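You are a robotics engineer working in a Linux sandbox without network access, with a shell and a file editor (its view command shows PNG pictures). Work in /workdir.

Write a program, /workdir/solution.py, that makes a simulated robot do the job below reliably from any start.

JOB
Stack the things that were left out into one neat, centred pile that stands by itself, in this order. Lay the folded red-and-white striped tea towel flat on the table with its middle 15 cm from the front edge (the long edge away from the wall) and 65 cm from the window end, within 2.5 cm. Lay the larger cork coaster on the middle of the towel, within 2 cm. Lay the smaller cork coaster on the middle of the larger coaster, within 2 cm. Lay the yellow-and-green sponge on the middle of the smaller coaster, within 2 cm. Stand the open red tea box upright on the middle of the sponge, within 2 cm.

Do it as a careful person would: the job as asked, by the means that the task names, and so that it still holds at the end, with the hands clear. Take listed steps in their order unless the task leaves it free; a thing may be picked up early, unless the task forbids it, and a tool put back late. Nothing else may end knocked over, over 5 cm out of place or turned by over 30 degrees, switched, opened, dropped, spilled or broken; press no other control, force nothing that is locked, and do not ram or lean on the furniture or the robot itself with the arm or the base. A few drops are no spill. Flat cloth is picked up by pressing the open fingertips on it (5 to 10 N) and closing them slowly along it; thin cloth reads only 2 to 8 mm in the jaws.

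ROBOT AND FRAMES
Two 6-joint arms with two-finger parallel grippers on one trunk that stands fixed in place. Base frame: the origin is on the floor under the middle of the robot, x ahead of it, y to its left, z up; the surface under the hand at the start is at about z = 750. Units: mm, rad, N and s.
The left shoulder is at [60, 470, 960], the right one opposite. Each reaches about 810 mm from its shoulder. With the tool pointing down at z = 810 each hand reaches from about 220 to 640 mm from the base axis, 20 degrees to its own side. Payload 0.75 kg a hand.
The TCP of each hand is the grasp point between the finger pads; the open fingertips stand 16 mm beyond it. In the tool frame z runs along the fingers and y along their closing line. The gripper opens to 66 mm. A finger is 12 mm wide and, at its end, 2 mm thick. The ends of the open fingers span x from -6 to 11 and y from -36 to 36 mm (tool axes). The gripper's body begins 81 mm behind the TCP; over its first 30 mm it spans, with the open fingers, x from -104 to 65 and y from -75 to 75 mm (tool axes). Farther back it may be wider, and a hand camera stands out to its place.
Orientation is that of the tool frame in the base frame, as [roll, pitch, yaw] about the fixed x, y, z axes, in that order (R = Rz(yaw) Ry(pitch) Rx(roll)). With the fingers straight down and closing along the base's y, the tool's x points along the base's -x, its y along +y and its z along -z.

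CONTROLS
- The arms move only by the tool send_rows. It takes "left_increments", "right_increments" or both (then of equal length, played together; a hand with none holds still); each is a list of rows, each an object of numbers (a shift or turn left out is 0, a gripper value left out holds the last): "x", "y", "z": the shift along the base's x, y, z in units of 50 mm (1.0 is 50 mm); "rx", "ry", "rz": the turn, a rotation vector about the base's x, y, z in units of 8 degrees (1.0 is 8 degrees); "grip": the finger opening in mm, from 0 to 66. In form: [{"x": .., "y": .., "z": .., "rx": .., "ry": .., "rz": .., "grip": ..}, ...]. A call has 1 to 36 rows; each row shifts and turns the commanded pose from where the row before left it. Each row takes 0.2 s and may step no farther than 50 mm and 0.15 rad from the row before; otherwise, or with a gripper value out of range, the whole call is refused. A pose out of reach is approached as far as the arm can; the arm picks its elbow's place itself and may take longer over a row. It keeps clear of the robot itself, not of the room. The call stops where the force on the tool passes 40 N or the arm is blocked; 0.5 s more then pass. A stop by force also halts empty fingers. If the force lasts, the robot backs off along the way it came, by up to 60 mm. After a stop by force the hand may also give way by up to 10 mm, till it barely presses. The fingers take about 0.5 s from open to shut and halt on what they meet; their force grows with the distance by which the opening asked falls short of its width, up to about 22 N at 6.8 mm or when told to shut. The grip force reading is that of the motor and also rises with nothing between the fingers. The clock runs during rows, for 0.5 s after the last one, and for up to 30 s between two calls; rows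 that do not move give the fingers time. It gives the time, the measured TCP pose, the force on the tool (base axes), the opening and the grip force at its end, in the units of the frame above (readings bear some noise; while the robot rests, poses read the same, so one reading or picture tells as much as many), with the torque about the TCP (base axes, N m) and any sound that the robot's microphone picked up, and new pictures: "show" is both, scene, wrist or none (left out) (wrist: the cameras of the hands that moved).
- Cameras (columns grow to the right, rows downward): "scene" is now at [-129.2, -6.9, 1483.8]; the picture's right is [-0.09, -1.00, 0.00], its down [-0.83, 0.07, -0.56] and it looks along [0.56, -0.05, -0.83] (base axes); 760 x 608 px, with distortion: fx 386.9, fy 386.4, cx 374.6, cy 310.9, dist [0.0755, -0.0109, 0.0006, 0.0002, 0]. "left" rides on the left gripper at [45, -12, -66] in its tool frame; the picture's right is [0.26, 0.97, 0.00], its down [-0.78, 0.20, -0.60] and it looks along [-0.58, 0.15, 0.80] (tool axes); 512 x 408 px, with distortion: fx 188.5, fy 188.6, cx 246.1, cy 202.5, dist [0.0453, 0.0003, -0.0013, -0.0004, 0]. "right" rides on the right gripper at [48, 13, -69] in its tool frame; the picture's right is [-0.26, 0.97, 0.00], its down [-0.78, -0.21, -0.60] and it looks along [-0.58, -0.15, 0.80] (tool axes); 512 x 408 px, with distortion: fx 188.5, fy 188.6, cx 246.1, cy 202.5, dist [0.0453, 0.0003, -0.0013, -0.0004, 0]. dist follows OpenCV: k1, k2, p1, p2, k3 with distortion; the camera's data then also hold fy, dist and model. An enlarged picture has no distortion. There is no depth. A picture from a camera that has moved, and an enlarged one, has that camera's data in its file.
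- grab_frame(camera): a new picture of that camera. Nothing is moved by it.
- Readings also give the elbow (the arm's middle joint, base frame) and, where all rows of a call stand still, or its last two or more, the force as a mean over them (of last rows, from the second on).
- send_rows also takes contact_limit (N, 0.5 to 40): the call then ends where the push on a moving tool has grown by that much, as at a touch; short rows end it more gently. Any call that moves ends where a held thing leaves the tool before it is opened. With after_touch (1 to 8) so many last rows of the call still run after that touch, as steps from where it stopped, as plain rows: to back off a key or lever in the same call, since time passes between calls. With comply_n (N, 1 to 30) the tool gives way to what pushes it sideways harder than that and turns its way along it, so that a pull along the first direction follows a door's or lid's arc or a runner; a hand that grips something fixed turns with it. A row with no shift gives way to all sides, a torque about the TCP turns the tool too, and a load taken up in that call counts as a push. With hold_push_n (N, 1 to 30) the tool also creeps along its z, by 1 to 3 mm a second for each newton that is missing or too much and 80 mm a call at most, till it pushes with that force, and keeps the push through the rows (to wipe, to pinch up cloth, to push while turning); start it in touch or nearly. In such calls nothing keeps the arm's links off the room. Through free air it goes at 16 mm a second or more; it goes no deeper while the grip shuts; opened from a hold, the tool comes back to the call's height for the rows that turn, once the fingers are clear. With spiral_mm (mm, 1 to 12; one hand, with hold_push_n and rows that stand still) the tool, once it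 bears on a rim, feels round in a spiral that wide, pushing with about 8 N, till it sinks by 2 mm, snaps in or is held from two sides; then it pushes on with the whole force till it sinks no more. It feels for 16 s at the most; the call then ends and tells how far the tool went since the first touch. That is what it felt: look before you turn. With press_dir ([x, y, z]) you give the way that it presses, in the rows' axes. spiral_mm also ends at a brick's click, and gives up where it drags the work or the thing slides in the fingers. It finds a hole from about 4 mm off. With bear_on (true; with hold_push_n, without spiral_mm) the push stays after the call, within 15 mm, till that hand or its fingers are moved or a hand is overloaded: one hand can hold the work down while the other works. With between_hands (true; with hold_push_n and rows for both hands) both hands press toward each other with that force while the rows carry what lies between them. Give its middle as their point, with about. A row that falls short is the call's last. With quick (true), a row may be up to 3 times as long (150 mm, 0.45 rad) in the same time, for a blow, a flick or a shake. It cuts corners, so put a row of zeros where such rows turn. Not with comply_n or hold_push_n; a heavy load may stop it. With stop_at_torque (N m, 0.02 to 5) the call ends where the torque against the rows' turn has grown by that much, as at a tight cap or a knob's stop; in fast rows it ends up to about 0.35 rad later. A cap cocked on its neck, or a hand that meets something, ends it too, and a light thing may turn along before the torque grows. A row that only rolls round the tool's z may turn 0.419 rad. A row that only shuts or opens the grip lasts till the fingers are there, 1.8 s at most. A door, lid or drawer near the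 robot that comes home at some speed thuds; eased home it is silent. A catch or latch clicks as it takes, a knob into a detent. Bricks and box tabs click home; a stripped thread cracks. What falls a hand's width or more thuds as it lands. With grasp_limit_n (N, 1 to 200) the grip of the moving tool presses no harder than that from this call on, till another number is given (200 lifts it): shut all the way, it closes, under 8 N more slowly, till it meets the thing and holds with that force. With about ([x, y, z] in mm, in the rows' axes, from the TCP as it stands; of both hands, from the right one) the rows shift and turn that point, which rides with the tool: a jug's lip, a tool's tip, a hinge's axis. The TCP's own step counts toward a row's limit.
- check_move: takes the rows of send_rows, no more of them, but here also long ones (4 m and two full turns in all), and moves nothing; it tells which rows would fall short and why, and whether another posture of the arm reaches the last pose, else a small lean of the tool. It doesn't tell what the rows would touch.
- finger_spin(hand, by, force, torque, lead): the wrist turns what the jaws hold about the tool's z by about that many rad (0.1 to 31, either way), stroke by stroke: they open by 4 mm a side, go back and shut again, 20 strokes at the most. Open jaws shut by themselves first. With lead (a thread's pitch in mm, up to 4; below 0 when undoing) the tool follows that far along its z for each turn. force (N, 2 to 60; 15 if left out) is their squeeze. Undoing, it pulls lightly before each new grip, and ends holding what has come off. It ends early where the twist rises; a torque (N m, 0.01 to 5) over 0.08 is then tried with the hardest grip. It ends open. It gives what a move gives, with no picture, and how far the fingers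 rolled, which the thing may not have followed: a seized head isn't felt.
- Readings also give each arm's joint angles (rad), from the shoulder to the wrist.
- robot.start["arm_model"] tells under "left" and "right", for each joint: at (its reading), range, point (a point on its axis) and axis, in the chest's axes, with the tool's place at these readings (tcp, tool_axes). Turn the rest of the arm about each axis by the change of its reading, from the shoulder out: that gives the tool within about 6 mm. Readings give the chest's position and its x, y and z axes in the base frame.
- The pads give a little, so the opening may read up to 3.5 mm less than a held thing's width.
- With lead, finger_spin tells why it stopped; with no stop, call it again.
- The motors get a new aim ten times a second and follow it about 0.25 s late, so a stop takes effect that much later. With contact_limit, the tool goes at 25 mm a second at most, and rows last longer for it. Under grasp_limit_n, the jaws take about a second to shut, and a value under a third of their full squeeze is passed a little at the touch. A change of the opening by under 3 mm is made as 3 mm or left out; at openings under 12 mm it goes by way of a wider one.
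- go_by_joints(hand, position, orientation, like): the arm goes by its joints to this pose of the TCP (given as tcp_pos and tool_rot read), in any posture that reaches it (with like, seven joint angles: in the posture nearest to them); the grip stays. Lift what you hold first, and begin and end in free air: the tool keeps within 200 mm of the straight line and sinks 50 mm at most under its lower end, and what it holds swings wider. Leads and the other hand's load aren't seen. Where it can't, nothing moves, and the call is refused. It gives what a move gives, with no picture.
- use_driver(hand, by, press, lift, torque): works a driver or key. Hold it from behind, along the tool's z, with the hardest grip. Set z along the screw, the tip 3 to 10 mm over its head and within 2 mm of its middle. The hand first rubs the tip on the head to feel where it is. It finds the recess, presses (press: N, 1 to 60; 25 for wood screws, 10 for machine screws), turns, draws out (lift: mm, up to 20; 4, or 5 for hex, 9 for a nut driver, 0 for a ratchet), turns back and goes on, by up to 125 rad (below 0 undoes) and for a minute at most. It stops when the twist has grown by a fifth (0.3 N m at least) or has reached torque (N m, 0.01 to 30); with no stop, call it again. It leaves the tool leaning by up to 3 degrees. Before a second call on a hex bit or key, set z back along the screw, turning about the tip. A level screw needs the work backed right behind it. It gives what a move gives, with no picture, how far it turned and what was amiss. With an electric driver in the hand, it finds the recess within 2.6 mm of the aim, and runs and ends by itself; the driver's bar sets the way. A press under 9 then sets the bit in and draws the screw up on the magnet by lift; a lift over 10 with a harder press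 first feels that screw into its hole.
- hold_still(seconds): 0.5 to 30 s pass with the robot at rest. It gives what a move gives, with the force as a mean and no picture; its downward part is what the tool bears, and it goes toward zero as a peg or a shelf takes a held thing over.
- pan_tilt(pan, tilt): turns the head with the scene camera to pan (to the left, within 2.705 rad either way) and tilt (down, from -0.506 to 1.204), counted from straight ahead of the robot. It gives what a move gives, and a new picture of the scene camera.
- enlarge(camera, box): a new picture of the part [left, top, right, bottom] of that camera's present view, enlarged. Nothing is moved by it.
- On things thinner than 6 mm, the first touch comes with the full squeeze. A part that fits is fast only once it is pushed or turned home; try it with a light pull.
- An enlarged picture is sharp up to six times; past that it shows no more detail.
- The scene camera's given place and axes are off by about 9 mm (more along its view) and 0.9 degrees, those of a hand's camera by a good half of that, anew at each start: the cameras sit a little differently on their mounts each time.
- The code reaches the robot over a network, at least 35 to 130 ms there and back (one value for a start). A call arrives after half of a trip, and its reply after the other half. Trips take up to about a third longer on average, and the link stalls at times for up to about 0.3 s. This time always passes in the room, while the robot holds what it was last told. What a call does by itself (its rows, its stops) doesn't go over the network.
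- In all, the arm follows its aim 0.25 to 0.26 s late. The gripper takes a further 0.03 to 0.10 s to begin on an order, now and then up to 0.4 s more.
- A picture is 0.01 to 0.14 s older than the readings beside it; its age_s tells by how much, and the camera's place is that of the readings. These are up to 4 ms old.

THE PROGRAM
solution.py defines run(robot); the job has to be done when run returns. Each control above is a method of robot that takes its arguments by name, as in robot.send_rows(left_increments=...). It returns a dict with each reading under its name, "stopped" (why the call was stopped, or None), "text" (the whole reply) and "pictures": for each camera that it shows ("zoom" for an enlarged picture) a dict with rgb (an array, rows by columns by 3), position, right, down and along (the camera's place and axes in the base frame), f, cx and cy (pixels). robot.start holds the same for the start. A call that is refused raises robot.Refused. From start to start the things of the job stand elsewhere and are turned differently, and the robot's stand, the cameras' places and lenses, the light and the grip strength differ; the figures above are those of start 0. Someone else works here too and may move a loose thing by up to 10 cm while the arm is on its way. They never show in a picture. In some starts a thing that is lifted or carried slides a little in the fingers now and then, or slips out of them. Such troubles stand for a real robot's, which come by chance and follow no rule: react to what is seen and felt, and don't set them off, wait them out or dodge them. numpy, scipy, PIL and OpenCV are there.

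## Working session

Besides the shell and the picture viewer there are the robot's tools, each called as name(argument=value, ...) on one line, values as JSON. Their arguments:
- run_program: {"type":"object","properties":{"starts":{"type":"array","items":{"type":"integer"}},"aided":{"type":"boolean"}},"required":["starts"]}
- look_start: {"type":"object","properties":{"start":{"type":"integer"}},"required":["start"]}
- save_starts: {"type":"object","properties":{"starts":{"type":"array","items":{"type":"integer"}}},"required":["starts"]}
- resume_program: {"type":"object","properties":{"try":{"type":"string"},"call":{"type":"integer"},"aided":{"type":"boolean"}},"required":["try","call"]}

Start 0 reads:
t: 0.0
left_tcp_pos: [370.4, 194.9, 1003.1]
left_tool_rot: [3.133, -0.009, -3.142]
left_wrist_force: [-0.4, 0.2, -1.7]
left_moment: [-0.02, -0.06, -0.02]
left_opening: 66.0
left_grasp_force: 0.0
left_joint angles: [0.724, 0.206, 0.0, 1.494, 0.0, 1.456, 0.724]
left_elbow: [150.0, 390.8, 1240.8]
right_tcp_pos: [346.5, -71.3, 1021.3]
right_tool_rot: [-3.13, -0.007, -3.14]
right_wrist_force: [0.4, 0.5, 0.0]
right_moment: [-0.01, -0.03, -0.03]
right_opening: 66.0
right_grasp_force: 0.1
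right_joint angles: [0.948, 0.496, 0.0, 0.991, 0.0, 1.67, 0.946]
right_elbow: [174.1, -311.9, 1196.0]
chest position: [-0.0, -0.0, 959.9]
chest axes: [[1.0, 0.0, 0.0], [0.0, 1.0, 0.0], [0.0, 0.0, 1.0]]
head pan, tilt: [-0.087, 0.977]
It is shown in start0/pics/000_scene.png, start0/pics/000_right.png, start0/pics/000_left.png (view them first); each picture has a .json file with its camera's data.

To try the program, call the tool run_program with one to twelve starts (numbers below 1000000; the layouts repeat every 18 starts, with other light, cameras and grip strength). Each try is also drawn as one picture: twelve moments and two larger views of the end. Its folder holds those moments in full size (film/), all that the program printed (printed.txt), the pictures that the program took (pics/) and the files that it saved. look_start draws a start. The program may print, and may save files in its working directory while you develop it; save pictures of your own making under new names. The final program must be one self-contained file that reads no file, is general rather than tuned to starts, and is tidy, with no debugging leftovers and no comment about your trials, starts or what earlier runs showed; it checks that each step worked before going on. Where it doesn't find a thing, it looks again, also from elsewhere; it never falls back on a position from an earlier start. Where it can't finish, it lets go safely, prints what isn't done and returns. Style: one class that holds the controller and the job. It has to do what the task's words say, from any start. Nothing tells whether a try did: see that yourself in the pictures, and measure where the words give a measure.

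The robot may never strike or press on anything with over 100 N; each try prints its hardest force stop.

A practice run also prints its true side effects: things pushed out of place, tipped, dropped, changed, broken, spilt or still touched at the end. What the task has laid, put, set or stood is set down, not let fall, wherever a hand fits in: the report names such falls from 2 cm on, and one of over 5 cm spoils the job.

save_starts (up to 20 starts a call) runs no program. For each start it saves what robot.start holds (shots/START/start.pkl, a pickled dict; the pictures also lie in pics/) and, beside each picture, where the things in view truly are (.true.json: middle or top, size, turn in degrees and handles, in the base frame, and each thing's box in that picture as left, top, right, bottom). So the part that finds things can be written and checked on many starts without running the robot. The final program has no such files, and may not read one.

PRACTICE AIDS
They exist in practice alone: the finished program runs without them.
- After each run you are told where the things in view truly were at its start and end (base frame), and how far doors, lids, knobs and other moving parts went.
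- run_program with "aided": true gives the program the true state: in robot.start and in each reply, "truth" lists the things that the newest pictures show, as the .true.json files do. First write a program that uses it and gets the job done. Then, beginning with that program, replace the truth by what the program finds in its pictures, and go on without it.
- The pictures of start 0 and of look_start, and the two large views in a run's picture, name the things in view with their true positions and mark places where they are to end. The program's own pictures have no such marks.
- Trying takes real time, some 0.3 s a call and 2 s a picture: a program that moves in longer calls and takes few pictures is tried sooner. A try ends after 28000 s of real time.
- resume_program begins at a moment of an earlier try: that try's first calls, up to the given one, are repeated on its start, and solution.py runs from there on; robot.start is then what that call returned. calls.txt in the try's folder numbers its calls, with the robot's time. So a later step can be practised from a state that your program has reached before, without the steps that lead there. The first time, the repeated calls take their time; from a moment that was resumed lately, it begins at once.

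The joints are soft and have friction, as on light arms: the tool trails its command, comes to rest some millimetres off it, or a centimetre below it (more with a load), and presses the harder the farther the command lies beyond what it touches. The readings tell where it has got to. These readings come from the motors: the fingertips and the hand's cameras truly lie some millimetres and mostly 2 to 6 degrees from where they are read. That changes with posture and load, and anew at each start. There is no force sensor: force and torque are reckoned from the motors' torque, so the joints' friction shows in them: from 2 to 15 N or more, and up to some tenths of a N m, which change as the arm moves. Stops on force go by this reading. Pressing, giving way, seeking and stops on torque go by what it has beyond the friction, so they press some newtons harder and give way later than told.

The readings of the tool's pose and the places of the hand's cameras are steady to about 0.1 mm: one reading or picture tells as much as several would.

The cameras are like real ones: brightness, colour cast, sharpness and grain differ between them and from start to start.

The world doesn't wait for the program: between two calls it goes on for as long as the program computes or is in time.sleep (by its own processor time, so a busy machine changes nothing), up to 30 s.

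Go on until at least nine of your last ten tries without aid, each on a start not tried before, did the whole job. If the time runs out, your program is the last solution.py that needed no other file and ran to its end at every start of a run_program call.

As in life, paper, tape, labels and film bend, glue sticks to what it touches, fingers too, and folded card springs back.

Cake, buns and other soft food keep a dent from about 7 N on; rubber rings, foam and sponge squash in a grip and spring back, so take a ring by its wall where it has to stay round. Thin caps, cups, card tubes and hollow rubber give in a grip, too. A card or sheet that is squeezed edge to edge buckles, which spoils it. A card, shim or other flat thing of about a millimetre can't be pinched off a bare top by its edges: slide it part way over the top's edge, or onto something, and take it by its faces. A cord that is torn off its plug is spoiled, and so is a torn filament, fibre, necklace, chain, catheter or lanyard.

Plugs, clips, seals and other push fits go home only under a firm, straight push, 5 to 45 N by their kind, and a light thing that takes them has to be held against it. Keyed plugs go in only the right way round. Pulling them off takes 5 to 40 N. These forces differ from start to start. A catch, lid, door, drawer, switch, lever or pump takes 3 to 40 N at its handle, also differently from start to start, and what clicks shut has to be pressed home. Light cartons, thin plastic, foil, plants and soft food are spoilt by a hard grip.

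```bash
cd /workdir; ls -laR . | head -50; cat start0/pics/*.json; nproc; free -g; python3 -c "import cv2, numpy, scipy; print(cv2.__version__, numpy.__version__, scipy.__version__)"; pip list 2>/dev/null
```

```text
.:
total 16
drwxr-xr-x  4 agent agent 4096 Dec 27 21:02 .
drwxr-xr-x 22 root  root  4096 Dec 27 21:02 ..
drwxr-xr-x  2 agent agent 4096 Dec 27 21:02 pics
drwxr-xr-x  3 agent agent 4096 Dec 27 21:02 start0

./pics:
total 8
drwxr-xr-x 2 agent agent 4096 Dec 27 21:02 .
drwxr-xr-x 4 agent agent 4096 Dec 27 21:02 ..

./start0:
total 12
drwxr-xr-x 3 agent agent 4096 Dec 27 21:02 .
drwxr-xr-x 4 agent agent 4096 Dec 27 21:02 ..
drwxr-xr-x 2 agent agent 4096 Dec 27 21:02 pics

./start0/pics:
total 1276
drwxr-xr-x 2 agent agent   4096 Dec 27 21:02 .
drwxr-xr-x 3 agent agent   4096 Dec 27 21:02 ..
-rw-r--r-- 1 agent agent    275 Jan  1  1970 000_left.json
-rw-r--r-- 1 agent agent 337985 Jan  1  1970 000_left.png
-rw-r--r-- 1 agent agent    275 Jan  1  1970 000_right.json
-rw-r--r-- 1 agent agent 288647 Jan  1  1970 000_right.png
-rw-r--r-- 1 agent agent    273 Jan  1  1970 000_scene.json
-rw-r--r-- 1 agent agent 651945 Jan  1  1970 000_scene.png
{"position": [325.3, 182.2, 1068.6], "right": [-0.2551, 0.9669, 0.0111], "down": [0.7824, 0.1997, 0.5899], "along": [0.5682, 0.1591, -0.8074], "f": 188.5, "cx": 246.1, "cy": 202.5, "fy": 188.6, "dist": [0.0453, 0.0003, -0.0013, -0.0004, 0], "model": "radial", "age_s": 0.114}{"position": [298.8, -58.2, 1091.3], "right": [0.2544, 0.967, -0.0142], "down": [0.7815, -0.1969, 0.5921], "along": [0.5697, -0.1617, -0.8058], "f": 188.5, "cx": 246.1, "cy": 202.5, "fy": 188.6, "dist": [0.0453, 0.0003, -0.0013, -0.0004, 0], "model": "radial", "age_s": 0.13}{"position": [-129.2, -6.9, 1483.8], "right": [-0.0872, -0.9962, 0.0], "down": [-0.826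, 0.0723, -0.5591], "along": [0.557, -0.0487, -0.8291], "f": 386.9, "cx": 374.6, "cy": 310.9, "fy": 386.4, "dist": [0.0755, -0.0109, 0.0006, 0.0002, 0], "model": "radial", "age_s": 0.104}2
               total        used        free      shared  buff/cache   available
Mem:               3           0           3           0           0           3
Swap:              0           0           0
4.12.0 2.3.5 1.16.1
```

View /workdir/start0/pics/000_scene.png

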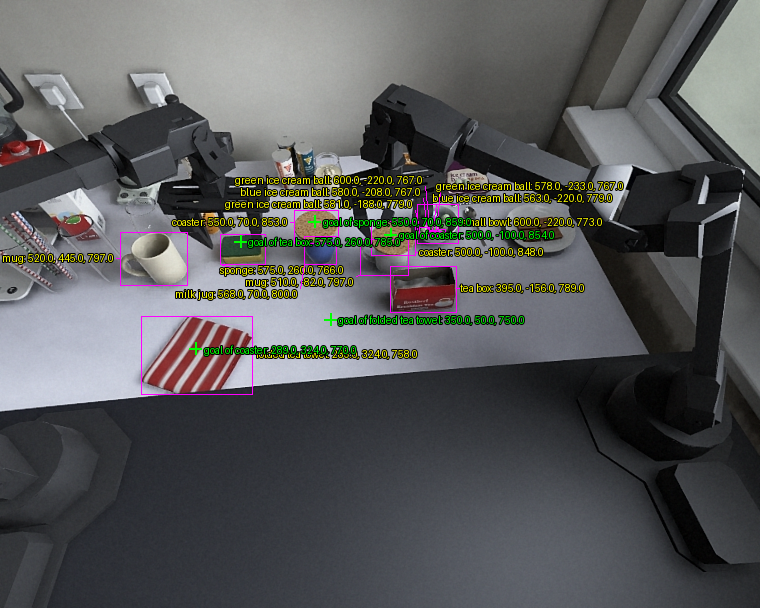

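View /workdir/start0/pics/000_right.png

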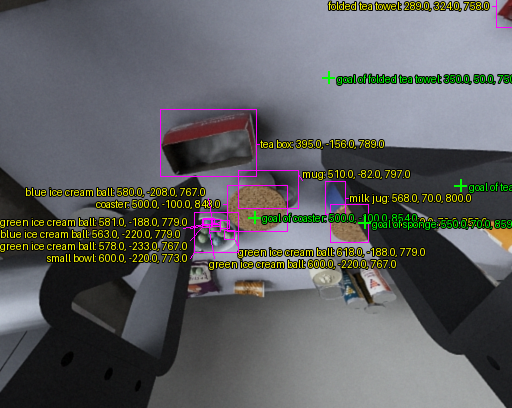

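View /workdir/start0/pics/000_left.png

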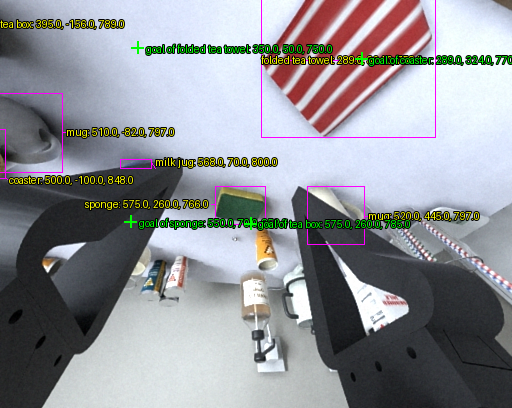

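save_starts(starts=[0,1,2,3,4,5,6,7,8,9,10,11,12,13,14,15,16,17])

```text
shots/0: start.pkl, pics/000_scene.true.json, pics/000_right.true.json, pics/000_left.true.json
shots/1: start.pkl, pics/000_scene.true.json, pics/000_right.true.json, pics/000_left.true.json
shots/2: start.pkl, pics/000_scene.true.json, pics/000_right.true.json, pics/000_left.true.json
shots/3: start.pkl, pics/000_scene.true.json, pics/000_right.true.json, pics/000_left.true.json
shots/4: start.pkl, pics/000_scene.true.json, pics/000_right.true.json, pics/000_left.true.json
shots/5: start.pkl, pics/000_scene.true.json, pics/000_right.true.json, pics/000_left.true.json
shots/6: start.pkl, pics/000_scene.true.json, pics/000_right.true.json, pics/000_left.true.json
shots/7: start.pkl, pics/000_scene.true.json, pics/000_right.true.json, pics/000_left.true.json
shots/8: start.pkl, pics/000_scene.true.json, pics/000_right.true.json, pics/000_left.true.json
shots/9: start.pkl, pics/000_scene.true.json, pics/000_right.true.json, pics/000_left.true.json
shots/10: start.pkl, pics/000_scene.true.json, pics/000_right.true.json, pics/000_left.true.json
shots/11: start.pkl, pics/000_scene.true.json, pics/000_right.true.json, pics/000_left.true.json
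shots/12: start.pkl, pics/000_scene.true.json, pics/000_right.true.json, pics/000_left.true.json
shots/13: start.pkl, pics/000_scene.true.json, pics/000_right.true.json, pics/000_left.true.json
shots/14: start.pkl, pics/000_scene.true.json, pics/000_right.true.json, pics/000_left.true.json
shots/15: start.pkl, pics/000_scene.true.json, pics/000_right.true.json, pics/000_left.true.json
shots/16: start.pkl, pics/000_scene.true.json, pics/000_right.true.json, pics/000_left.true.json
shots/17: start.pkl, pics/000_scene.true.json, pics/000_right.true.json, pics/000_left.true.json
```

```bash
cd /workdir; ls shots/0 shots/0/pics; cat shots/0/pics/000_scene.true.json; echo; python3 -c "
import pickle
d=pickle.load(open('shots/0/start.pkl','rb'))
for k,v in d.items():
    if k=='pictures':
        for c,p in v.items(): print(c,{a:(b if a!='rgb' else b.shape) for a,b in p.items()})
    else: print(k,':',v)
"
```

```text
shots/0:
pics
start.pkl

shots/0/pics:
000_left.json
000_left.png
000_left.true.json
000_right.json
000_right.png
000_right.true.json
000_scene.json
000_scene.png
000_scene.true.json
{"time_s": 0.0, "things": [{"name": "folded tea towel", "centre": [289.0, 324.0, 758.0], "size": [158.0, 164.0, 17.0], "yaw": 66.0, "tilt": 0, "foot_top_z": [750.0, 767.0], "box": [141, 316, 252, 394]}, {"name": "table", "top": [580.0, 150.0, 750.0], "size": [1440.0, 700.0], "yaw": -90.0}, {"name": "coaster", "centre": [500.0, -100.0, 848.0], "size": [100.0, 100.0, 6.0], "yaw": -90.0, "tilt": 0, "foot_top_z": [845.0, 851.0], "box": [371, 221, 415, 255]}, {"name": "coaster", "centre": [550.0, 70.0, 853.0], "size": [100.0, 100.0, 6.0], "yaw": -90.0, "tilt": 0, "foot_top_z": [850.0, 856.0], "box": [294, 210, 338, 243]}, {"name": "sponge", "centre": [575.0, 260.0, 766.0], "corners": [[605.0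, 215.0, 753.0], [605.0, 305.0, 753.0], [545.0, 305.0, 753.0], [545.0, 215.0, 779.0]], "top_z": 782.0, "box": [220, 234, 265, 264]}, {"name": "tea box", "centre": [395.0, -156.0, 789.0], "size": [140.0, 66.0, 78.0], "yaw": -90.0, "tilt": 0, "foot_top_z": [750.0, 828.0], "box": [390, 266, 456, 312]}, {"name": "mug", "centre": [510.0, -82.0, 797.0], "size": [116.0, 78.0, 95.0], "yaw": 90.0, "tilt": 0, "foot_top_z": [750.0, 845.0], "handles": [[510.0, -28.0, 805.0]], "box": [360, 239, 408, 275]}, {"name": "milk jug", "centre": [568.0, 70.0, 800.0], "size": [115.0, 75.0, 100.0], "yaw": 0.0, "tilt": 0, "foot_top_z": [750.0, 850.0], "handles": [[621.0, 70.0, 814.0]], "box": [304, 236, 336, 264]}, {"name": "mug", "centre": [520.0, 445.0, 797.0], "size": [116.0, 78.0, 95.0], "yaw": 110.0, "tilt": 0, "foot_top_z": [750.0, 845.0], "handles": [[502.0, 495.0, 805.0]], "box": [120, 232, 187, 285]}, {"name": "green ice cream ball", "centre": [581.0, -188.0, 779.0], "size": [24.0, 24.0, 24.0], "yaw": -50.0, "tilt": 1, "foot_top_z": [767.0, 791.0], "box": [419, 227, 428, 235]}, {"name": "blue ice cream ball", "centre": [563.0, -220.0, 779.0], "size": [24.0, 24.0, 24.0], "yaw": -10.0, "tilt": 1, "foot_top_z": [767.0, 791.0], "box": [432, 231, 441, 236]}, {"name": "blue ice cream ball", "centre": [580.0, -208.0, 767.0], "size": [24.0, 24.0, 24.0], "yaw": 110.0, "tilt": 0, "foot_top_z": [755.0, 779.0], "box": [427, 230, 435, 235]}, {"name": "green ice cream ball", "centre": [578.0, -233.0, 767.0], "size": [24.0, 24.0, 24.0], "yaw": 150.0, "tilt": 1, "foot_top_z": [755.0, 779.0], "box": [436, 229, 445, 235]}, {"name": "green ice cream ball", "centre": [618.0, -188.0, 779.0], "size": [24.0, 24.0, 24.0], "yaw": -90.0, "tilt": 1, "foot_top_z": [767.0, 791.0]}, {"name": "small bowl", "centre":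 [600.0, -220.0, 773.0], "size": [116.0, 116.0, 47.0], "yaw": -90.0, "tilt": 0, "foot_top_z": [750.0, 797.0], "box": [417, 204, 458, 243]}, {"name": "green ice cream ball", "centre": [600.0, -220.0, 767.0], "size": [24.0, 24.0, 24.0], "yaw": -90.0, "tilt": 0, "foot_top_z": [755.0, 779.0], "box": [429, 224, 438, 231]}]}
stopped : None
text : t: 0.0
left_tcp_pos: [370.4, 194.9, 1003.1]
left_tool_rot: [3.133, -0.009, -3.142]
left_wrist_force: [-0.4, 0.2, -1.7]
left_moment: [-0.02, -0.06, -0.02]
left_opening: 66.0
left_grasp_force: 0.0
left_joint angles: [0.724, 0.206, 0.0, 1.494, 0.0, 1.456, 0.724]
left_elbow: [150.0, 390.8, 1240.8]
right_tcp_pos: [346.5, -71.3, 1021.3]
right_tool_rot: [-3.13, -0.007, -3.14]
right_wrist_force: [0.4, 0.5, 0.0]
right_moment: [-0.01, -0.03, -0.03]
right_opening: 66.0
right_grasp_force: 0.1
right_joint angles: [0.948, 0.496, 0.0, 0.991, 0.0, 1.67, 0.946]
right_elbow: [174.1, -311.9, 1196.0]
chest position: [-0.0, -0.0, 959.9]
chest axes: [[1.0, 0.0, 0.0], [0.0, 1.0, 0.0], [0.0, 0.0, 1.0]]
head pan, tilt: [-0.087, 0.977]
t : 0.0
left_tcp_pos : [370.4, 194.9, 1003.1]
left_tool_rot : [3.133, -0.009, -3.142]
left_wrist_force : [-0.4, 0.2, -1.7]
left_moment : [-0.02, -0.06, -0.02]
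left_opening : 66.0
left_grasp_force : 0.0
left_joint angles : [0.724, 0.206, 0.0, 1.494, 0.0, 1.456, 0.724]
left_elbow : [150.0, 390.8, 1240.8]
right_tcp_pos : [346.5, -71.3, 1021.3]
right_tool_rot : [-3.13, -0.007, -3.14]
right_wrist_force : [0.4, 0.5, 0.0]
right_moment : [-0.01, -0.03, -0.03]
right_opening : 66.0
right_grasp_force : 0.1
right_joint angles : [0.948, 0.496, 0.0, 0.991, 0.0, 1.67, 0.946]
right_elbow : [174.1, -311.9, 1196.0]
chest position : [-0.0, -0.0, 959.9]
chest axes : [[1.0, 0.0, 0.0], [0.0, 1.0, 0.0], [0.0, 0.0, 1.0]]
head pan, tilt : [-0.087, 0.977]
scene {'position': array([-129.2,   -6.9, 1483.8]), 'right': array([-0.0872, -0.9962,  0.    ]), 'down': array([-0.826 ,  0.0723, -0.5591]), 'along': array([ 0.557 , -0.0487, -0.8291]), 'f': 386.9, 'cx': 374.6, 'cy': 310.9, 'fy': 386.4, 'dist': array([ 0.0755, -0.0109,  0.0006,  0.0002,  0.    ]), 'model': 'radial', 'age_s': 0.104, 'rgb': (608, 760, 3)}
right {'position': array([ 298.8,  -58.2, 1091.3]), 'right': array([ 0.2544,  0.967 , -0.0142]), 'down': array([ 0.7815, -0.1969,  0.5921]), 'along': array([ 0.5697, -0.1617, -0.8058]), 'f': 188.5, 'cx': 246.1, 'cy': 202.5, 'fy': 188.6, 'dist': array([ 0.0453,  0.0003, -0.0013, -0.0004,  0.    ]), 'model': 'radial', 'age_s': 0.13, 'rgb': (408, 512, 3)}
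left {'position': array([ 325.3,  182.2, 1068.6]), 'right': array([-0.2551,  0.9669,  0.0111]), 'down': array([0.7824, 0.1997, 0.5899]), 'along': array([ 0.5682,  0.1591, -0.8074]), 'f': 188.5, 'cx': 246.1, 'cy': 202.5, 'fy': 188.6, 'dist': array([ 0.0453,  0.0003, -0.0013, -0.0004,  0.    ]), 'model': 'radial', 'age_s': 0.114, 'rgb': (408, 512, 3)}
arm_model : {'left': {'at': [0.72518, 0.20612, 0.0, 1.49365, 0.00017, 1.45526, 0.72344], 'range': [[-3.05433, 3.05433], [-1.81514, 1.22173], [0.0, 0.0], [0.03491, 3.10669], [-3.05433, 3.05433], [-1.8326, 2.19911], [-3.05433, 3.05433]], 'point': [[60.0, 470.0, -48.0], [60.0, 470.0, 0.0], [60.0, 470.0, 0.0], [149.6, 390.6, 281.5], [298.0, 259.1, 255.8], [372.2, 193.3, 242.9], [371.2, 194.2, 138.2]], 'axis': [[0.0, 0.0, -1.0], [0.6633, 0.7484, 0.0], [0.0, 0.0, 0.0], [0.6633, 0.7484, 0.0], [-0.7422, 0.6578, 0.1285], [0.6632, 0.7484, -0.0002], [0.0101, -0.0087, 0.9999]], 'slides': [False, False, False, False, False, False, False], 'tcp': [370.3, 195.0, 43.2], 'tool_axes': [[-1.0, 0.0008, 0.0093], [0.0009, 1.0, 0.0087], [-0.0093, 0.0087, -0.9999]]}, 'right': {'at': [0.94806, 0.49498, 0.0, 0.99117, -0.00035, 1.66976, 0.94562], 'range': [[-3.05433, 3.05433], [-1.81514, 1.22173], [0.0, 0.0], [0.03491, 3.10669], [-3.05433, 3.05433], [-1.8326, 2.19911], [-3.05433, 3.05433]], 'point': [[60.0, -470.0, -48.1], [60.0, -470.0, 0.0], [60.0, -470.0, 0.0], [173.7, -311.7, 235.7], [289.9, -149.8, 252.6], [348.0, -68.9, 261.0], [347.2, -70.1, 156.3]], 'axis': [[0.0, 0.0, 1.0], [-0.8123, 0.5833, 0.0], [0.0, 0.0, 0.0], [-0.8123, 0.5833, 0.0], [0.5812, 0.8094, 0.0844], [-0.8123, 0.5833, -0.0004], [-0.0081, -0.0119, -0.9999]], 'slides': [False, False, False, False, False, False, False], 'tcp': [346.5, -71.2, 61.3], 'tool_axes': [[-1.0, -0.0015, 0.0073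], [-0.0016, 0.9999, -0.0119], [-0.0073, -0.0119, -0.9999]]}}
```

View /workdir/shots/0/pics/000_scene.png

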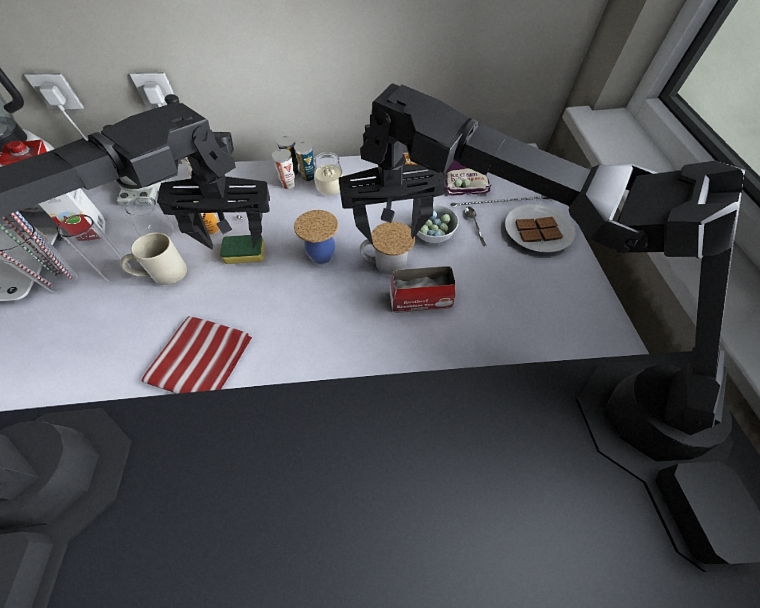

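```bash
cd /workdir; python3 -c "
import json,pickle
for s in range(18):
    th={}
    d=pickle.load(open(f'shots/{s}/start.pkl','rb'))
    print('--',s,d['left_tcp_pos'],d['right_tcp_pos'],d['head pan, tilt'],d['pictures']['scene']['position'],d['pictures']['scene']['f'])
    seen=set()
    for c in ['scene','left','right']:
      for t in json.load(open(f'shots/{s}/pics/000_{c}.true.json'))['things']:
        if 'ball' in t['name']: continue
        key=(t['name'],tuple(t.get('centre',t.get('top',[]))))
        if key in seen: continue
        seen.add(key)
        print('   ',c[0],t['name'],t.get('centre',t.get('top')),t.get('size'),t.get('yaw'),t.get('tilt'),t.get('foot_top_z'),t.get('corners',''),t.get('handles',''))
"
python3 -c "
from PIL import Image
for k in range(3):
    W=Image.new('RGB',(1520,1260))
    for i in range(6):
        im=Image.open(f'/workdir/shots/{k*6+i}/pics/000_scene.png').crop((0,60,760,480))
        W.paste(im,((i%2)*760,(i//2)*420))
    W.save(f'/workdir/pics/sheet{k}.png')
"
```

```text
-- 0 [370.4, 194.9, 1003.1] [346.5, -71.3, 1021.3] [-0.087, 0.977] [-129.2   -6.9 1483.8] 386.9
    s folded tea towel [289.0, 324.0, 758.0] [158.0, 164.0, 17.0] 66.0 0 [750.0, 767.0]  
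    s table [580.0, 150.0, 750.0] [1440.0, 700.0] -90.0 None None  
    s coaster [500.0, -100.0, 848.0] [100.0, 100.0, 6.0] -90.0 0 [845.0, 851.0]  
    s coaster [550.0, 70.0, 853.0] [100.0, 100.0, 6.0] -90.0 0 [850.0, 856.0]  
    s sponge [575.0, 260.0, 766.0] None None None None [[605.0, 215.0, 753.0], [605.0, 305.0, 753.0], [545.0, 305.0, 753.0], [545.0, 215.0, 779.0]] 
    s tea box [395.0, -156.0, 789.0] [140.0, 66.0, 78.0] -90.0 0 [750.0, 828.0]  
    s mug [510.0, -82.0, 797.0] [116.0, 78.0, 95.0] 90.0 0 [750.0, 845.0]  [[510.0, -28.0, 805.0]]
    s milk jug [568.0, 70.0, 800.0] [115.0, 75.0, 100.0] 0.0 0 [750.0, 850.0]  [[621.0, 70.0, 814.0]]
    s mug [520.0, 445.0, 797.0] [116.0, 78.0, 95.0] 110.0 0 [750.0, 845.0]  [[502.0, 495.0, 805.0]]
    s small bowl [600.0, -220.0, 773.0] [116.0, 116.0, 47.0] -90.0 0 [750.0, 797.0]  
-- 1 [353.8, 223.6, 1051.9] [269.5, -105.5, 1067.3] [-0.119, 0.935] [-126.5   -9.7 1487.1] 331.2
    s folded tea towel [327.0, 249.0, 758.0] [158.0, 164.0, 17.0] -161.0 0 [750.0, 767.0]  
    s table [630.0, 150.0, 750.0] [1440.0, 700.0] -90.0 None None  
    s coaster [550.0, -100.0, 848.0] [100.0, 100.0, 6.0] -90.0 0 [845.0, 851.0]  
    s coaster [600.0, 70.0, 853.0] [100.0, 100.0, 6.0] -90.0 0 [850.0, 856.0]  
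    s sponge [517.0, 289.0, 766.0] None None None None [[547.0, 244.0, 753.0], [547.0, 334.0, 753.0], [487.0, 334.0, 753.0], [487.0, 244.0, 779.0]] 
    s tea box [394.0, -282.0, 789.0] [140.0, 66.0, 78.0] -90.0 0 [750.0, 828.0]  
    s milk jug [618.0, 70.0, 800.0] [115.0, 75.0, 100.0] 0.0 0 [750.0, 850.0]  [[671.0, 70.0, 814.0]]
    s mug [560.0, -82.0, 797.0] [116.0, 78.0, 95.0] 90.0 0 [750.0, 845.0]  [[560.0, -28.0, 805.0]]
    s mug [570.0, 445.0, 797.0] [116.0, 78.0, 95.0] 110.0 0 [750.0, 845.0]  [[552.0, 495.0, 805.0]]
-- 2 [261.7, 125.7, 1098.0] [334.0, -118.0, 1055.5] [-0.211, 0.963] [-129.5  -16.6 1484.9] 304.7
    s folded tea towel [328.0, 298.0, 758.0] [158.0, 164.0, 17.0] -69.0 0 [750.0, 767.0]  
    s table [630.0, 150.0, 750.0] [1440.0, 700.0] -90.0 None None  
    s coaster [550.0, -100.0, 848.0] [100.0, 100.0, 6.0] -90.0 0 [845.0, 851.0]  
    s coaster [600.0, 70.0, 853.0] [100.0, 100.0, 6.0] -90.0 0 [850.0, 856.0]  
    s sponge [554.0, 256.0, 766.0] None None None None [[584.0, 211.0, 753.0], [584.0, 301.0, 753.0], [524.0, 301.0, 753.0], [524.0, 211.0, 779.0]] 
    s tea box [405.0, -192.0, 789.0] [140.0, 66.0, 78.0] -90.0 0 [750.0, 828.0]  
    s mug [560.0, -82.0, 797.0] [116.0, 78.0, 95.0] 90.0 0 [750.0, 845.0]  [[560.0, -29.0, 805.0]]
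    s milk jug [618.0, 70.0, 800.0] [115.0, 75.0, 100.0] 0.0 0 [750.0, 850.0]  [[672.0, 70.0, 814.0]]
    s small bowl [650.0, -220.0, 773.0] [116.0, 116.0, 47.0] -90.0 0 [750.0, 797.0]  
-- 3 [349.8, 229.7, 1037.8] [323.7, -143.0, 1005.1] [-0.134, 0.867] [-122.3  -11.5 1492.7] 381.5
    s folded tea towel [375.0, 234.0, 758.0] [158.0, 164.0, 17.0] -168.0 0 [750.0, 767.0]  
    s table [630.0, 150.0, 750.0] [1440.0, 700.0] -90.0 None None  
    s coaster [550.0, -100.0, 848.0] [100.0, 100.0, 6.0] -90.0 0 [845.0, 851.0]  
    s coaster [600.0, 70.0, 853.0] [100.0, 100.0, 6.0] -90.0 0 [850.0, 856.0]  
    s sponge [616.0, 193.0, 766.0] None None None None [[646.0, 148.0, 753.0], [646.0, 238.0, 753.0], [586.0, 238.0, 753.0], [586.0, 148.0, 779.0]] 
    s tea box [370.0, -247.0, 789.0] [140.0, 66.0, 78.0] -90.0 0 [750.0, 828.0]  
    s mug [560.0, -82.0, 797.0] [116.0, 78.0, 95.0] 90.0 0 [750.0, 845.0]  [[560.0, -28.0, 805.0]]
    s milk jug [618.0, 70.0, 800.0] [115.0, 75.0, 100.0] 0.0 0 [750.0, 850.0]  [[671.0, 70.0, 814.0]]
    s mug [570.0, 445.0, 797.0] [116.0, 78.0, 95.0] 110.0 0 [750.0, 845.0]  [[552.0, 495.0, 805.0]]
    s small bowl [650.0, -220.0, 773.0] [116.0, 116.0, 47.0] -90.0 0 [750.0, 797.0]  
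-- 4 [307.9, 175.4, 1072.4] [283.5, -61.3, 1046.3] [-0.101, 0.733] [-114.4   -9.4 1504.8] 286.4
    s folded tea towel [378.0, 308.0, 758.0] [158.0, 164.0, 17.0] 117.0 0 [750.0, 767.0]  
    s table [630.0, 150.0, 750.0] [1440.0, 700.0] -90.0 None None  
    s coaster [550.0, -100.0, 848.0] [100.0, 100.0, 6.0] -90.0 0 [845.0, 851.0]  
    s coaster [600.0, 70.0, 853.0] [100.0, 100.0, 6.0] -90.0 0 [850.0, 856.0]  
    s sponge [609.0, 296.0, 766.0] None None None None [[639.0, 251.0, 753.0], [639.0, 341.0, 753.0], [579.0, 341.0, 753.0], [579.0, 251.0, 779.0]] 
    s tea box [466.0, -229.0, 789.0] [140.0, 66.0, 78.0] -90.0 0 [750.0, 828.0]  
    s mug [560.0, -82.0, 797.0] [116.0, 78.0, 95.0] 90.0 0 [750.0, 845.0]  [[560.0, -29.0, 805.0]]
    s milk jug [618.0, 70.0, 800.0] [115.0, 75.0, 100.0] 0.0 0 [750.0, 850.0]  [[672.0, 70.0, 814.0]]
-- 5 [261.8, 125.0, 1081.0] [333.7, -116.5, 982.5] [0.016, 1.068] [-1.356e+02  1.100e+00  1.477e+03] 275.2
    s folded tea towel [350.0, 365.0, 758.0] [158.0, 164.0, 17.0] -118.0 0 [750.0, 767.0]  
    s table [630.0, 150.0, 750.0] [1440.0, 700.0] -90.0 None None  
    s coaster [550.0, -100.0, 848.0] [100.0, 100.0, 6.0] -90.0 0 [845.0, 851.0]  
    s coaster [600.0, 70.0, 853.0] [100.0, 100.0, 6.0] -90.0 0 [850.0, 856.0]  
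    s sponge [595.0, 218.0, 766.0] None None None None [[625.0, 173.0, 753.0], [625.0, 263.0, 753.0], [565.0, 263.0, 753.0], [565.0, 173.0, 779.0]] 
    s tea box [369.0, -362.0, 789.0] [140.0, 66.0, 78.0] -90.0 0 [750.0, 828.0]  
    s mug [560.0, -82.0, 797.0] [116.0, 78.0, 95.0] 90.0 0 [750.0, 845.0]  [[560.0, -29.0, 805.0]]
    s milk jug [618.0, 70.0, 800.0] [115.0, 75.0, 100.0] 0.0 0 [750.0, 850.0]  [[672.0, 70.0, 814.0]]
    s small bowl [650.0, -220.0, 773.0] [116.0, 116.0, 47.0] -90.0 0 [750.0, 797.0]  
-- 6 [297.5, 193.6, 1107.5] [340.3, -97.1, 982.2] [-0.23, 0.923] [-127.2  -18.7 1488.1] 334.4
    s folded tea towel [352.0, 271.0, 758.0] [158.0, 164.0, 17.0] 10.0 0 [750.0, 767.0]  
    s table [630.0, 150.0, 750.0] [1440.0, 700.0] -90.0 None None  
    s coaster [550.0, -100.0, 848.0] [100.0, 100.0, 6.0] -90.0 0 [845.0, 851.0]  
    s coaster [600.0, 70.0, 853.0] [100.0, 100.0, 6.0] -90.0 0 [850.0, 856.0]  
    s sponge [564.0, 308.0, 766.0] None None None None [[594.0, 263.0, 753.0], [594.0, 353.0, 753.0], [534.0, 353.0, 753.0], [534.0, 263.0, 779.0]] 
    s tea box [308.0, -153.0, 789.0] [140.0, 66.0, 78.0] -90.0 0 [750.0, 828.0]  
    s mug [560.0, -82.0, 797.0] [116.0, 78.0, 95.0] 90.0 0 [750.0, 845.0]  [[560.0, -28.0, 805.0]]
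    s milk jug [618.0, 70.0, 800.0] [115.0, 75.0, 100.0] 0.0 0 [750.0, 850.0]  [[671.0, 70.0, 814.0]]
    s small bowl [650.0, -220.0, 773.0] [116.0, 116.0, 47.0] -90.0 0 [750.0, 797.0]  
-- 7 [376.9, 181.0, 1007.7] [330.8, -124.4, 1020.6] [-0.281, 0.845] [-123.4  -24.1 1494.7] 329.7
    s folded tea towel [370.0, 250.0, 758.0] [158.0, 164.0, 17.0] -90.0 0 [750.0, 767.0]  
    s table [630.0, 150.0, 750.0] [1440.0, 700.0] -90.0 None None  
    s coaster [550.0, -100.0, 848.0] [100.0, 100.0, 6.0] -90.0 0 [845.0, 851.0]  
    s coaster [600.0, 70.0, 853.0] [100.0, 100.0, 6.0] -90.0 0 [850.0, 856.0]  
    s sponge [593.0, 177.0, 766.0] None None None None [[623.0, 132.0, 753.0], [623.0, 222.0, 753.0], [563.0, 222.0, 753.0], [563.0, 132.0, 779.0]] 
    s tea box [421.0, -113.0, 789.0] [140.0, 66.0, 78.0] -90.0 0 [750.0, 828.0]  
    s mug [560.0, -82.0, 797.0] [116.0, 78.0, 95.0] 90.0 0 [750.0, 845.0]  [[560.0, -28.0, 805.0]]
    s milk jug [618.0, 70.0, 800.0] [115.0, 75.0, 100.0] 0.0 0 [750.0, 850.0]  [[671.0, 70.0, 814.0]]
    s mug [570.0, 445.0, 797.0] [116.0, 78.0, 95.0] 110.0 0 [750.0, 845.0]  [[552.0, 495.0, 805.0]]
    s small bowl [650.0, -220.0, 773.0] [116.0, 116.0, 47.0] -90.0 0 [750.0, 797.0]  
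-- 8 [397.3, 240.7, 1004.3] [348.5, -60.7, 1016.4] [-0.15, 0.742] [-115.3  -13.9 1504.1] 273.9
    s folded tea towel [312.0, 232.0, 758.0] [158.0, 164.0, 17.0] -93.0 0 [750.0, 767.0]  
    s table [630.0, 150.0, 750.0] [1440.0, 700.0] -90.0 None None  
    s coaster [550.0, -100.0, 848.0] [100.0, 100.0, 6.0] -90.0 0 [845.0, 851.0]  
    s coaster [600.0, 70.0, 853.0] [100.0, 100.0, 6.0] -90.0 0 [850.0, 856.0]  
    s sponge [468.0, 344.0, 766.0] None None None None [[498.0, 299.0, 753.0], [498.0, 389.0, 753.0], [438.0, 389.0, 753.0], [438.0, 299.0, 779.0]] 
    s tea box [299.0, -278.0, 789.0] [140.0, 66.0, 78.0] -90.0 0 [750.0, 828.0]  
    s mug [560.0, -82.0, 797.0] [116.0, 78.0, 95.0] 90.0 0 [750.0, 845.0]  [[560.0, -28.0, 805.0]]
    s mug [570.0, 445.0, 797.0] [116.0, 78.0, 95.0] 110.0 0 [750.0, 845.0]  [[552.0, 495.0, 805.0]]
    s milk jug [618.0, 70.0, 800.0] [115.0, 75.0, 100.0] 0.0 0 [750.0, 850.0]  [[671.0, 70.0, 814.0]]
    s opened yoghurt bottle [715.0, 350.0, 799.0] [46.0, 46.0, 97.0] 80.0 0 [750.0, 847.0]  
    s tall glass [590.0, 550.0, 825.0] [64.0, 62.0, 150.0] -90.0 0 [750.0, 900.0]  
    s small bowl [650.0, -220.0, 773.0] [116.0, 116.0, 47.0] -90.0 0 [750.0, 797.0]  
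-- 9 [317.2, 158.6, 1056.4] [341.6, -93.8, 1027.5] [-0.096, 0.679] [-111.8   -9.2 1509.8] 287.0
    s folded tea towel [412.0, 314.0, 758.0] [158.0, 164.0, 17.0] -76.0 0 [750.0, 767.0]  
    s table [680.0, 150.0, 750.0] [1440.0, 700.0] -90.0 None None  
    s coaster [600.0, -100.0, 848.0] [100.0, 100.0, 6.0] -90.0 0 [845.0, 851.0]  
    s coaster [650.0, 70.0, 853.0] [100.0, 100.0, 6.0] -90.0 0 [850.0, 856.0]  
    s sponge [581.0, 247.0, 766.0] None None None None [[611.0, 202.0, 753.0], [611.0, 292.0, 753.0], [551.0, 292.0, 753.0], [551.0, 202.0, 779.0]] 
    s tea box [335.0, -327.0, 789.0] [140.0, 66.0, 78.0] -90.0 0 [750.0, 828.0]  
    s mug [610.0, -82.0, 797.0] [116.0, 78.0, 95.0] 90.0 0 [750.0, 845.0]  [[610.0, -29.0, 805.0]]
    s milk jug [668.0, 70.0, 800.0] [115.0, 75.0, 100.0] 0.0 0 [750.0, 850.0]  [[722.0, 70.0, 814.0]]
-- 10 [259.7, 128.8, 1094.8] [337.1, -106.1, 982.0] [-0.099, 0.92] [-125.3   -8.2 1488.4] 371.7
    s folded tea towel [402.0, 191.0, 758.0] [158.0, 164.0, 17.0] 7.0 0 [750.0, 767.0]  
    s table [680.0, 150.0, 750.0] [1440.0, 700.0] -90.0 None None  
    s coaster [600.0, -100.0, 848.0] [100.0, 100.0, 6.0] -90.0 0 [845.0, 851.0]  
    s coaster [650.0, 70.0, 853.0] [100.0, 100.0, 6.0] -90.0 0 [850.0, 856.0]  
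    s sponge [647.0, 310.0, 766.0] None None None None [[677.0, 265.0, 753.0], [677.0, 355.0, 753.0], [617.0, 355.0, 753.0], [617.0, 265.0, 779.0]] 
    s tea box [454.0, -124.0, 789.0] [140.0, 66.0, 78.0] -90.0 0 [750.0, 828.0]  
    s mug [610.0, -82.0, 797.0] [116.0, 78.0, 95.0] 90.0 0 [750.0, 845.0]  [[610.0, -29.0, 805.0]]
    s milk jug [668.0, 70.0, 800.0] [115.0, 75.0, 100.0] 0.0 0 [750.0, 850.0]  [[722.0, 70.0, 814.0]]
    s small bowl [700.0, -220.0, 773.0] [116.0, 116.0, 47.0] -90.0 0 [750.0, 797.0]  
-- 11 [316.7, 159.5, 1090.0] [336.7, -110.2, 1043.9] [-0.056, 1.016] [-131.7   -4.2 1480.9] 317.4
    s folded tea towel [283.0, 327.0, 758.0] [158.0, 164.0, 17.0] 88.0 0 [750.0, 767.0]  
    s table [580.0, 150.0, 750.0] [1440.0, 700.0] -90.0 None None  
    s coaster [500.0, -100.0, 848.0] [100.0, 100.0, 6.0] -90.0 0 [845.0, 851.0]  
    s coaster [550.0, 70.0, 853.0] [100.0, 100.0, 6.0] -90.0 0 [850.0, 856.0]  
    s sponge [599.0, 202.0, 766.0] None None None None [[629.0, 157.0, 753.0], [629.0, 247.0, 753.0], [569.0, 247.0, 753.0], [569.0, 157.0, 779.0]] 
    s tea box [312.0, -275.0, 789.0] [140.0, 66.0, 78.0] -90.0 0 [750.0, 828.0]  
    s mug [510.0, -82.0, 797.0] [116.0, 78.0, 95.0] 90.0 0 [750.0, 845.0]  [[510.0, -28.0, 805.0]]
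    s milk jug [568.0, 70.0, 800.0] [115.0, 75.0, 100.0] 0.0 0 [750.0, 850.0]  [[621.0, 70.0, 814.0]]
    s small bowl [600.0, -220.0, 773.0] [116.0, 116.0, 47.0] -90.0 0 [750.0, 797.0]  
-- 12 [354.4, 222.1, 1040.7] [323.7, -144.8, 1019.5] [-0.316, 0.983] [-133.   -24.2 1483.4] 306.2
    s folded tea towel [353.0, 177.0, 758.0] [158.0, 164.0, 17.0] -66.0 0 [750.0, 767.0]  
    s table [580.0, 150.0, 750.0] [1440.0, 700.0] -90.0 None None  
    s coaster [500.0, -100.0, 848.0] [100.0, 100.0, 6.0] -90.0 0 [845.0, 851.0]  
    s coaster [550.0, 70.0, 853.0] [100.0, 100.0, 6.0] -90.0 0 [850.0, 856.0]  
    s sponge [541.0, 196.0, 766.0] None None None None [[571.0, 151.0, 753.0], [571.0, 241.0, 753.0], [511.0, 241.0, 753.0], [511.0, 151.0, 779.0]] 
    s tea box [269.0, -250.0, 789.0] [140.0, 66.0, 78.0] -90.0 0 [750.0, 828.0]  
    s mug [510.0, -82.0, 797.0] [116.0, 78.0, 95.0] 90.0 0 [750.0, 845.0]  [[510.0, -28.0, 805.0]]
    s milk jug [568.0, 70.0, 800.0] [115.0, 75.0, 100.0] 0.0 0 [750.0, 850.0]  [[621.0, 70.0, 814.0]]
    s mug [520.0, 445.0, 797.0] [116.0, 78.0, 95.0] 110.0 0 [750.0, 845.0]  [[502.0, 495.0, 805.0]]
    s small bowl [600.0, -220.0, 773.0] [116.0, 116.0, 47.0] -90.0 0 [750.0, 797.0]  
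-- 13 [298.3, 191.4, 1093.0] [277.2, -86.0, 1060.5] [-0.253, 0.848] [-123.1  -21.7 1494.4] 346.6
    s folded tea towel [404.0, 159.0, 758.0] [158.0, 164.0, 17.0] 0.0 0 [750.0, 767.0]  
    s table [630.0, 150.0, 750.0] [1440.0, 700.0] -90.0 None None  
    s coaster [550.0, -100.0, 848.0] [100.0, 100.0, 6.0] -90.0 0 [845.0, 851.0]  
    s coaster [600.0, 70.0, 853.0] [100.0, 100.0, 6.0] -90.0 0 [850.0, 856.0]  
    s sponge [597.0, 293.0, 766.0] None None None None [[627.0, 248.0, 753.0], [627.0, 338.0, 753.0], [567.0, 338.0, 753.0], [567.0, 248.0, 779.0]] 
    s tea box [320.0, -222.0, 789.0] [140.0, 66.0, 78.0] -90.0 0 [750.0, 828.0]  
    s mug [560.0, -82.0, 797.0] [116.0, 78.0, 95.0] 90.0 0 [750.0, 845.0]  [[560.0, -29.0, 805.0]]
    s milk jug [618.0, 70.0, 800.0] [115.0, 75.0, 100.0] 0.0 0 [750.0, 850.0]  [[672.0, 70.0, 814.0]]
-- 14 [268.2, 111.6, 1086.9] [335.9, -112.0, 983.0] [-0.218, 0.915] [-126.4  -17.8 1488.8] 343.6
    s folded tea towel [411.0, 143.0, 758.0] [158.0, 164.0, 17.0] -120.0 0 [750.0, 767.0]  
    s table [630.0, 150.0, 750.0] [1440.0, 700.0] -90.0 None None  
    s coaster [550.0, -100.0, 848.0] [100.0, 100.0, 6.0] -90.0 0 [845.0, 851.0]  
    s coaster [600.0, 70.0, 853.0] [100.0, 100.0, 6.0] -90.0 0 [850.0, 856.0]  
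    s sponge [601.0, 173.0, 766.0] None None None None [[631.0, 128.0, 753.0], [631.0, 218.0, 753.0], [571.0, 218.0, 753.0], [571.0, 128.0, 779.0]] 
    s tea box [348.0, -162.0, 789.0] [140.0, 66.0, 78.0] -90.0 0 [750.0, 828.0]  
    s mug [560.0, -82.0, 797.0] [116.0, 78.0, 95.0] 90.0 0 [750.0, 845.0]  [[560.0, -29.0, 805.0]]
    s milk jug [618.0, 70.0, 800.0] [115.0, 75.0, 100.0] 0.0 0 [750.0, 850.0]  [[672.0, 70.0, 814.0]]
    s small bowl [650.0, -220.0, 773.0] [116.0, 116.0, 47.0] -90.0 0 [750.0, 797.0]  
-- 15 [411.5, 273.4, 1018.3] [344.9, -79.8, 1025.9] [-0.038, 0.951] [-127.    -3.1 1485.9] 372.5
    s folded tea towel [378.0, 381.0, 758.0] [158.0, 164.0, 17.0] 174.0 0 [750.0, 767.0]  
    s table [680.0, 150.0, 750.0] [1440.0, 700.0] -90.0 None None  
    s coaster [600.0, -100.0, 848.0] [100.0, 100.0, 6.0] -90.0 0 [845.0, 851.0]  
    s coaster [650.0, 70.0, 853.0] [100.0, 100.0, 6.0] -90.0 0 [850.0, 856.0]  
    s sponge [558.0, 227.0, 766.0] None None None None [[588.0, 182.0, 753.0], [588.0, 272.0, 753.0], [528.0, 272.0, 753.0], [528.0, 182.0, 779.0]] 
    s tea box [349.0, -275.0, 789.0] [140.0, 66.0, 78.0] -90.0 0 [750.0, 828.0]  
    s mug [620.0, 445.0, 797.0] [116.0, 78.0, 95.0] 110.0 0 [750.0, 845.0]  [[602.0, 495.0, 805.0]]
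    s mug [610.0, -82.0, 797.0] [116.0, 78.0, 95.0] 90.0 0 [750.0, 845.0]  [[610.0, -28.0, 805.0]]
    s milk jug [668.0, 70.0, 800.0] [115.0, 75.0, 100.0] 0.0 0 [750.0, 850.0]  [[721.0, 70.0, 814.0]]
    s tall glass [640.0, 550.0, 825.0] [64.0, 62.0, 150.0] -90.0 0 [750.0, 900.0]  
    s opened yoghurt bottle [765.0, 350.0, 799.0] [46.0, 46.0, 97.0] 80.0 0 [750.0, 847.0]  
    s paper straw [622.0, 631.0, 858.0] [197.0, 6.0, 6.0] -84.0 84 [760.0, 957.0]  
-- 16 [315.2, 162.2, 1068.2] [325.9, -138.3, 1034.9] [-0.145, 0.742] [-115.3  -13.4 1504. ] 345.7
    s folded tea towel [430.0, 159.0, 758.0] [158.0, 164.0, 17.0] -171.0 0 [750.0, 767.0]  
    s table [630.0, 150.0, 750.0] [1440.0, 700.0] -90.0 None None  
    s coaster [550.0, -100.0, 848.0] [100.0, 100.0, 6.0] -90.0 0 [845.0, 851.0]  
    s coaster [600.0, 70.0, 853.0] [100.0, 100.0, 6.0] -90.0 0 [850.0, 856.0]  
    s sponge [594.0, 268.0, 766.0] None None None None [[624.0, 223.0, 753.0], [624.0, 313.0, 753.0], [564.0, 313.0, 753.0], [564.0, 223.0, 779.0]] 
    s tea box [313.0, -329.0, 789.0] [140.0, 66.0, 78.0] -90.0 0 [750.0, 828.0]  
    s mug [560.0, -82.0, 797.0] [116.0, 78.0, 95.0] 90.0 0 [750.0, 845.0]  [[560.0, -29.0, 805.0]]
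    s milk jug [618.0, 70.0, 800.0] [115.0, 75.0, 100.0] 0.0 0 [750.0, 850.0]  [[672.0, 70.0, 814.0]]
    s small bowl [650.0, -220.0, 773.0] [116.0, 116.0, 47.0] -90.0 0 [750.0, 797.0]  
-- 17 [317.3, 157.6, 1063.4] [329.4, -130.0, 1029.9] [-0.22, 0.806] [-120.   -19.5 1498.2] 358.0
    s folded tea towel [373.0, 235.0, 758.0] [158.0, 164.0, 17.0] -69.0 0 [750.0, 767.0]  
    s table [630.0, 150.0, 750.0] [1440.0, 700.0] -90.0 None None  
    s coaster [550.0, -100.0, 848.0] [100.0, 100.0, 6.0] -90.0 0 [845.0, 851.0]  
    s coaster [600.0, 70.0, 853.0] [100.0, 100.0, 6.0] -90.0 0 [850.0, 856.0]  
    s sponge [617.0, 277.0, 766.0] None None None None [[647.0, 232.0, 753.0], [647.0, 322.0, 753.0], [587.0, 322.0, 753.0], [587.0, 232.0, 779.0]] 
    s tea box [280.0, -247.0, 789.0] [140.0, 66.0, 78.0] -90.0 0 [750.0, 828.0]  
    s mug [560.0, -82.0, 797.0] [116.0, 78.0, 95.0] 90.0 0 [750.0, 845.0]  [[560.0, -28.0, 805.0]]
    s milk jug [618.0, 70.0, 800.0] [115.0, 75.0, 100.0] 0.0 0 [750.0, 850.0]  [[671.0, 70.0, 814.0]]
    s small bowl [650.0, -220.0, 773.0] [116.0, 116.0, 47.0] -90.0 0 [750.0, 797.0]  
```

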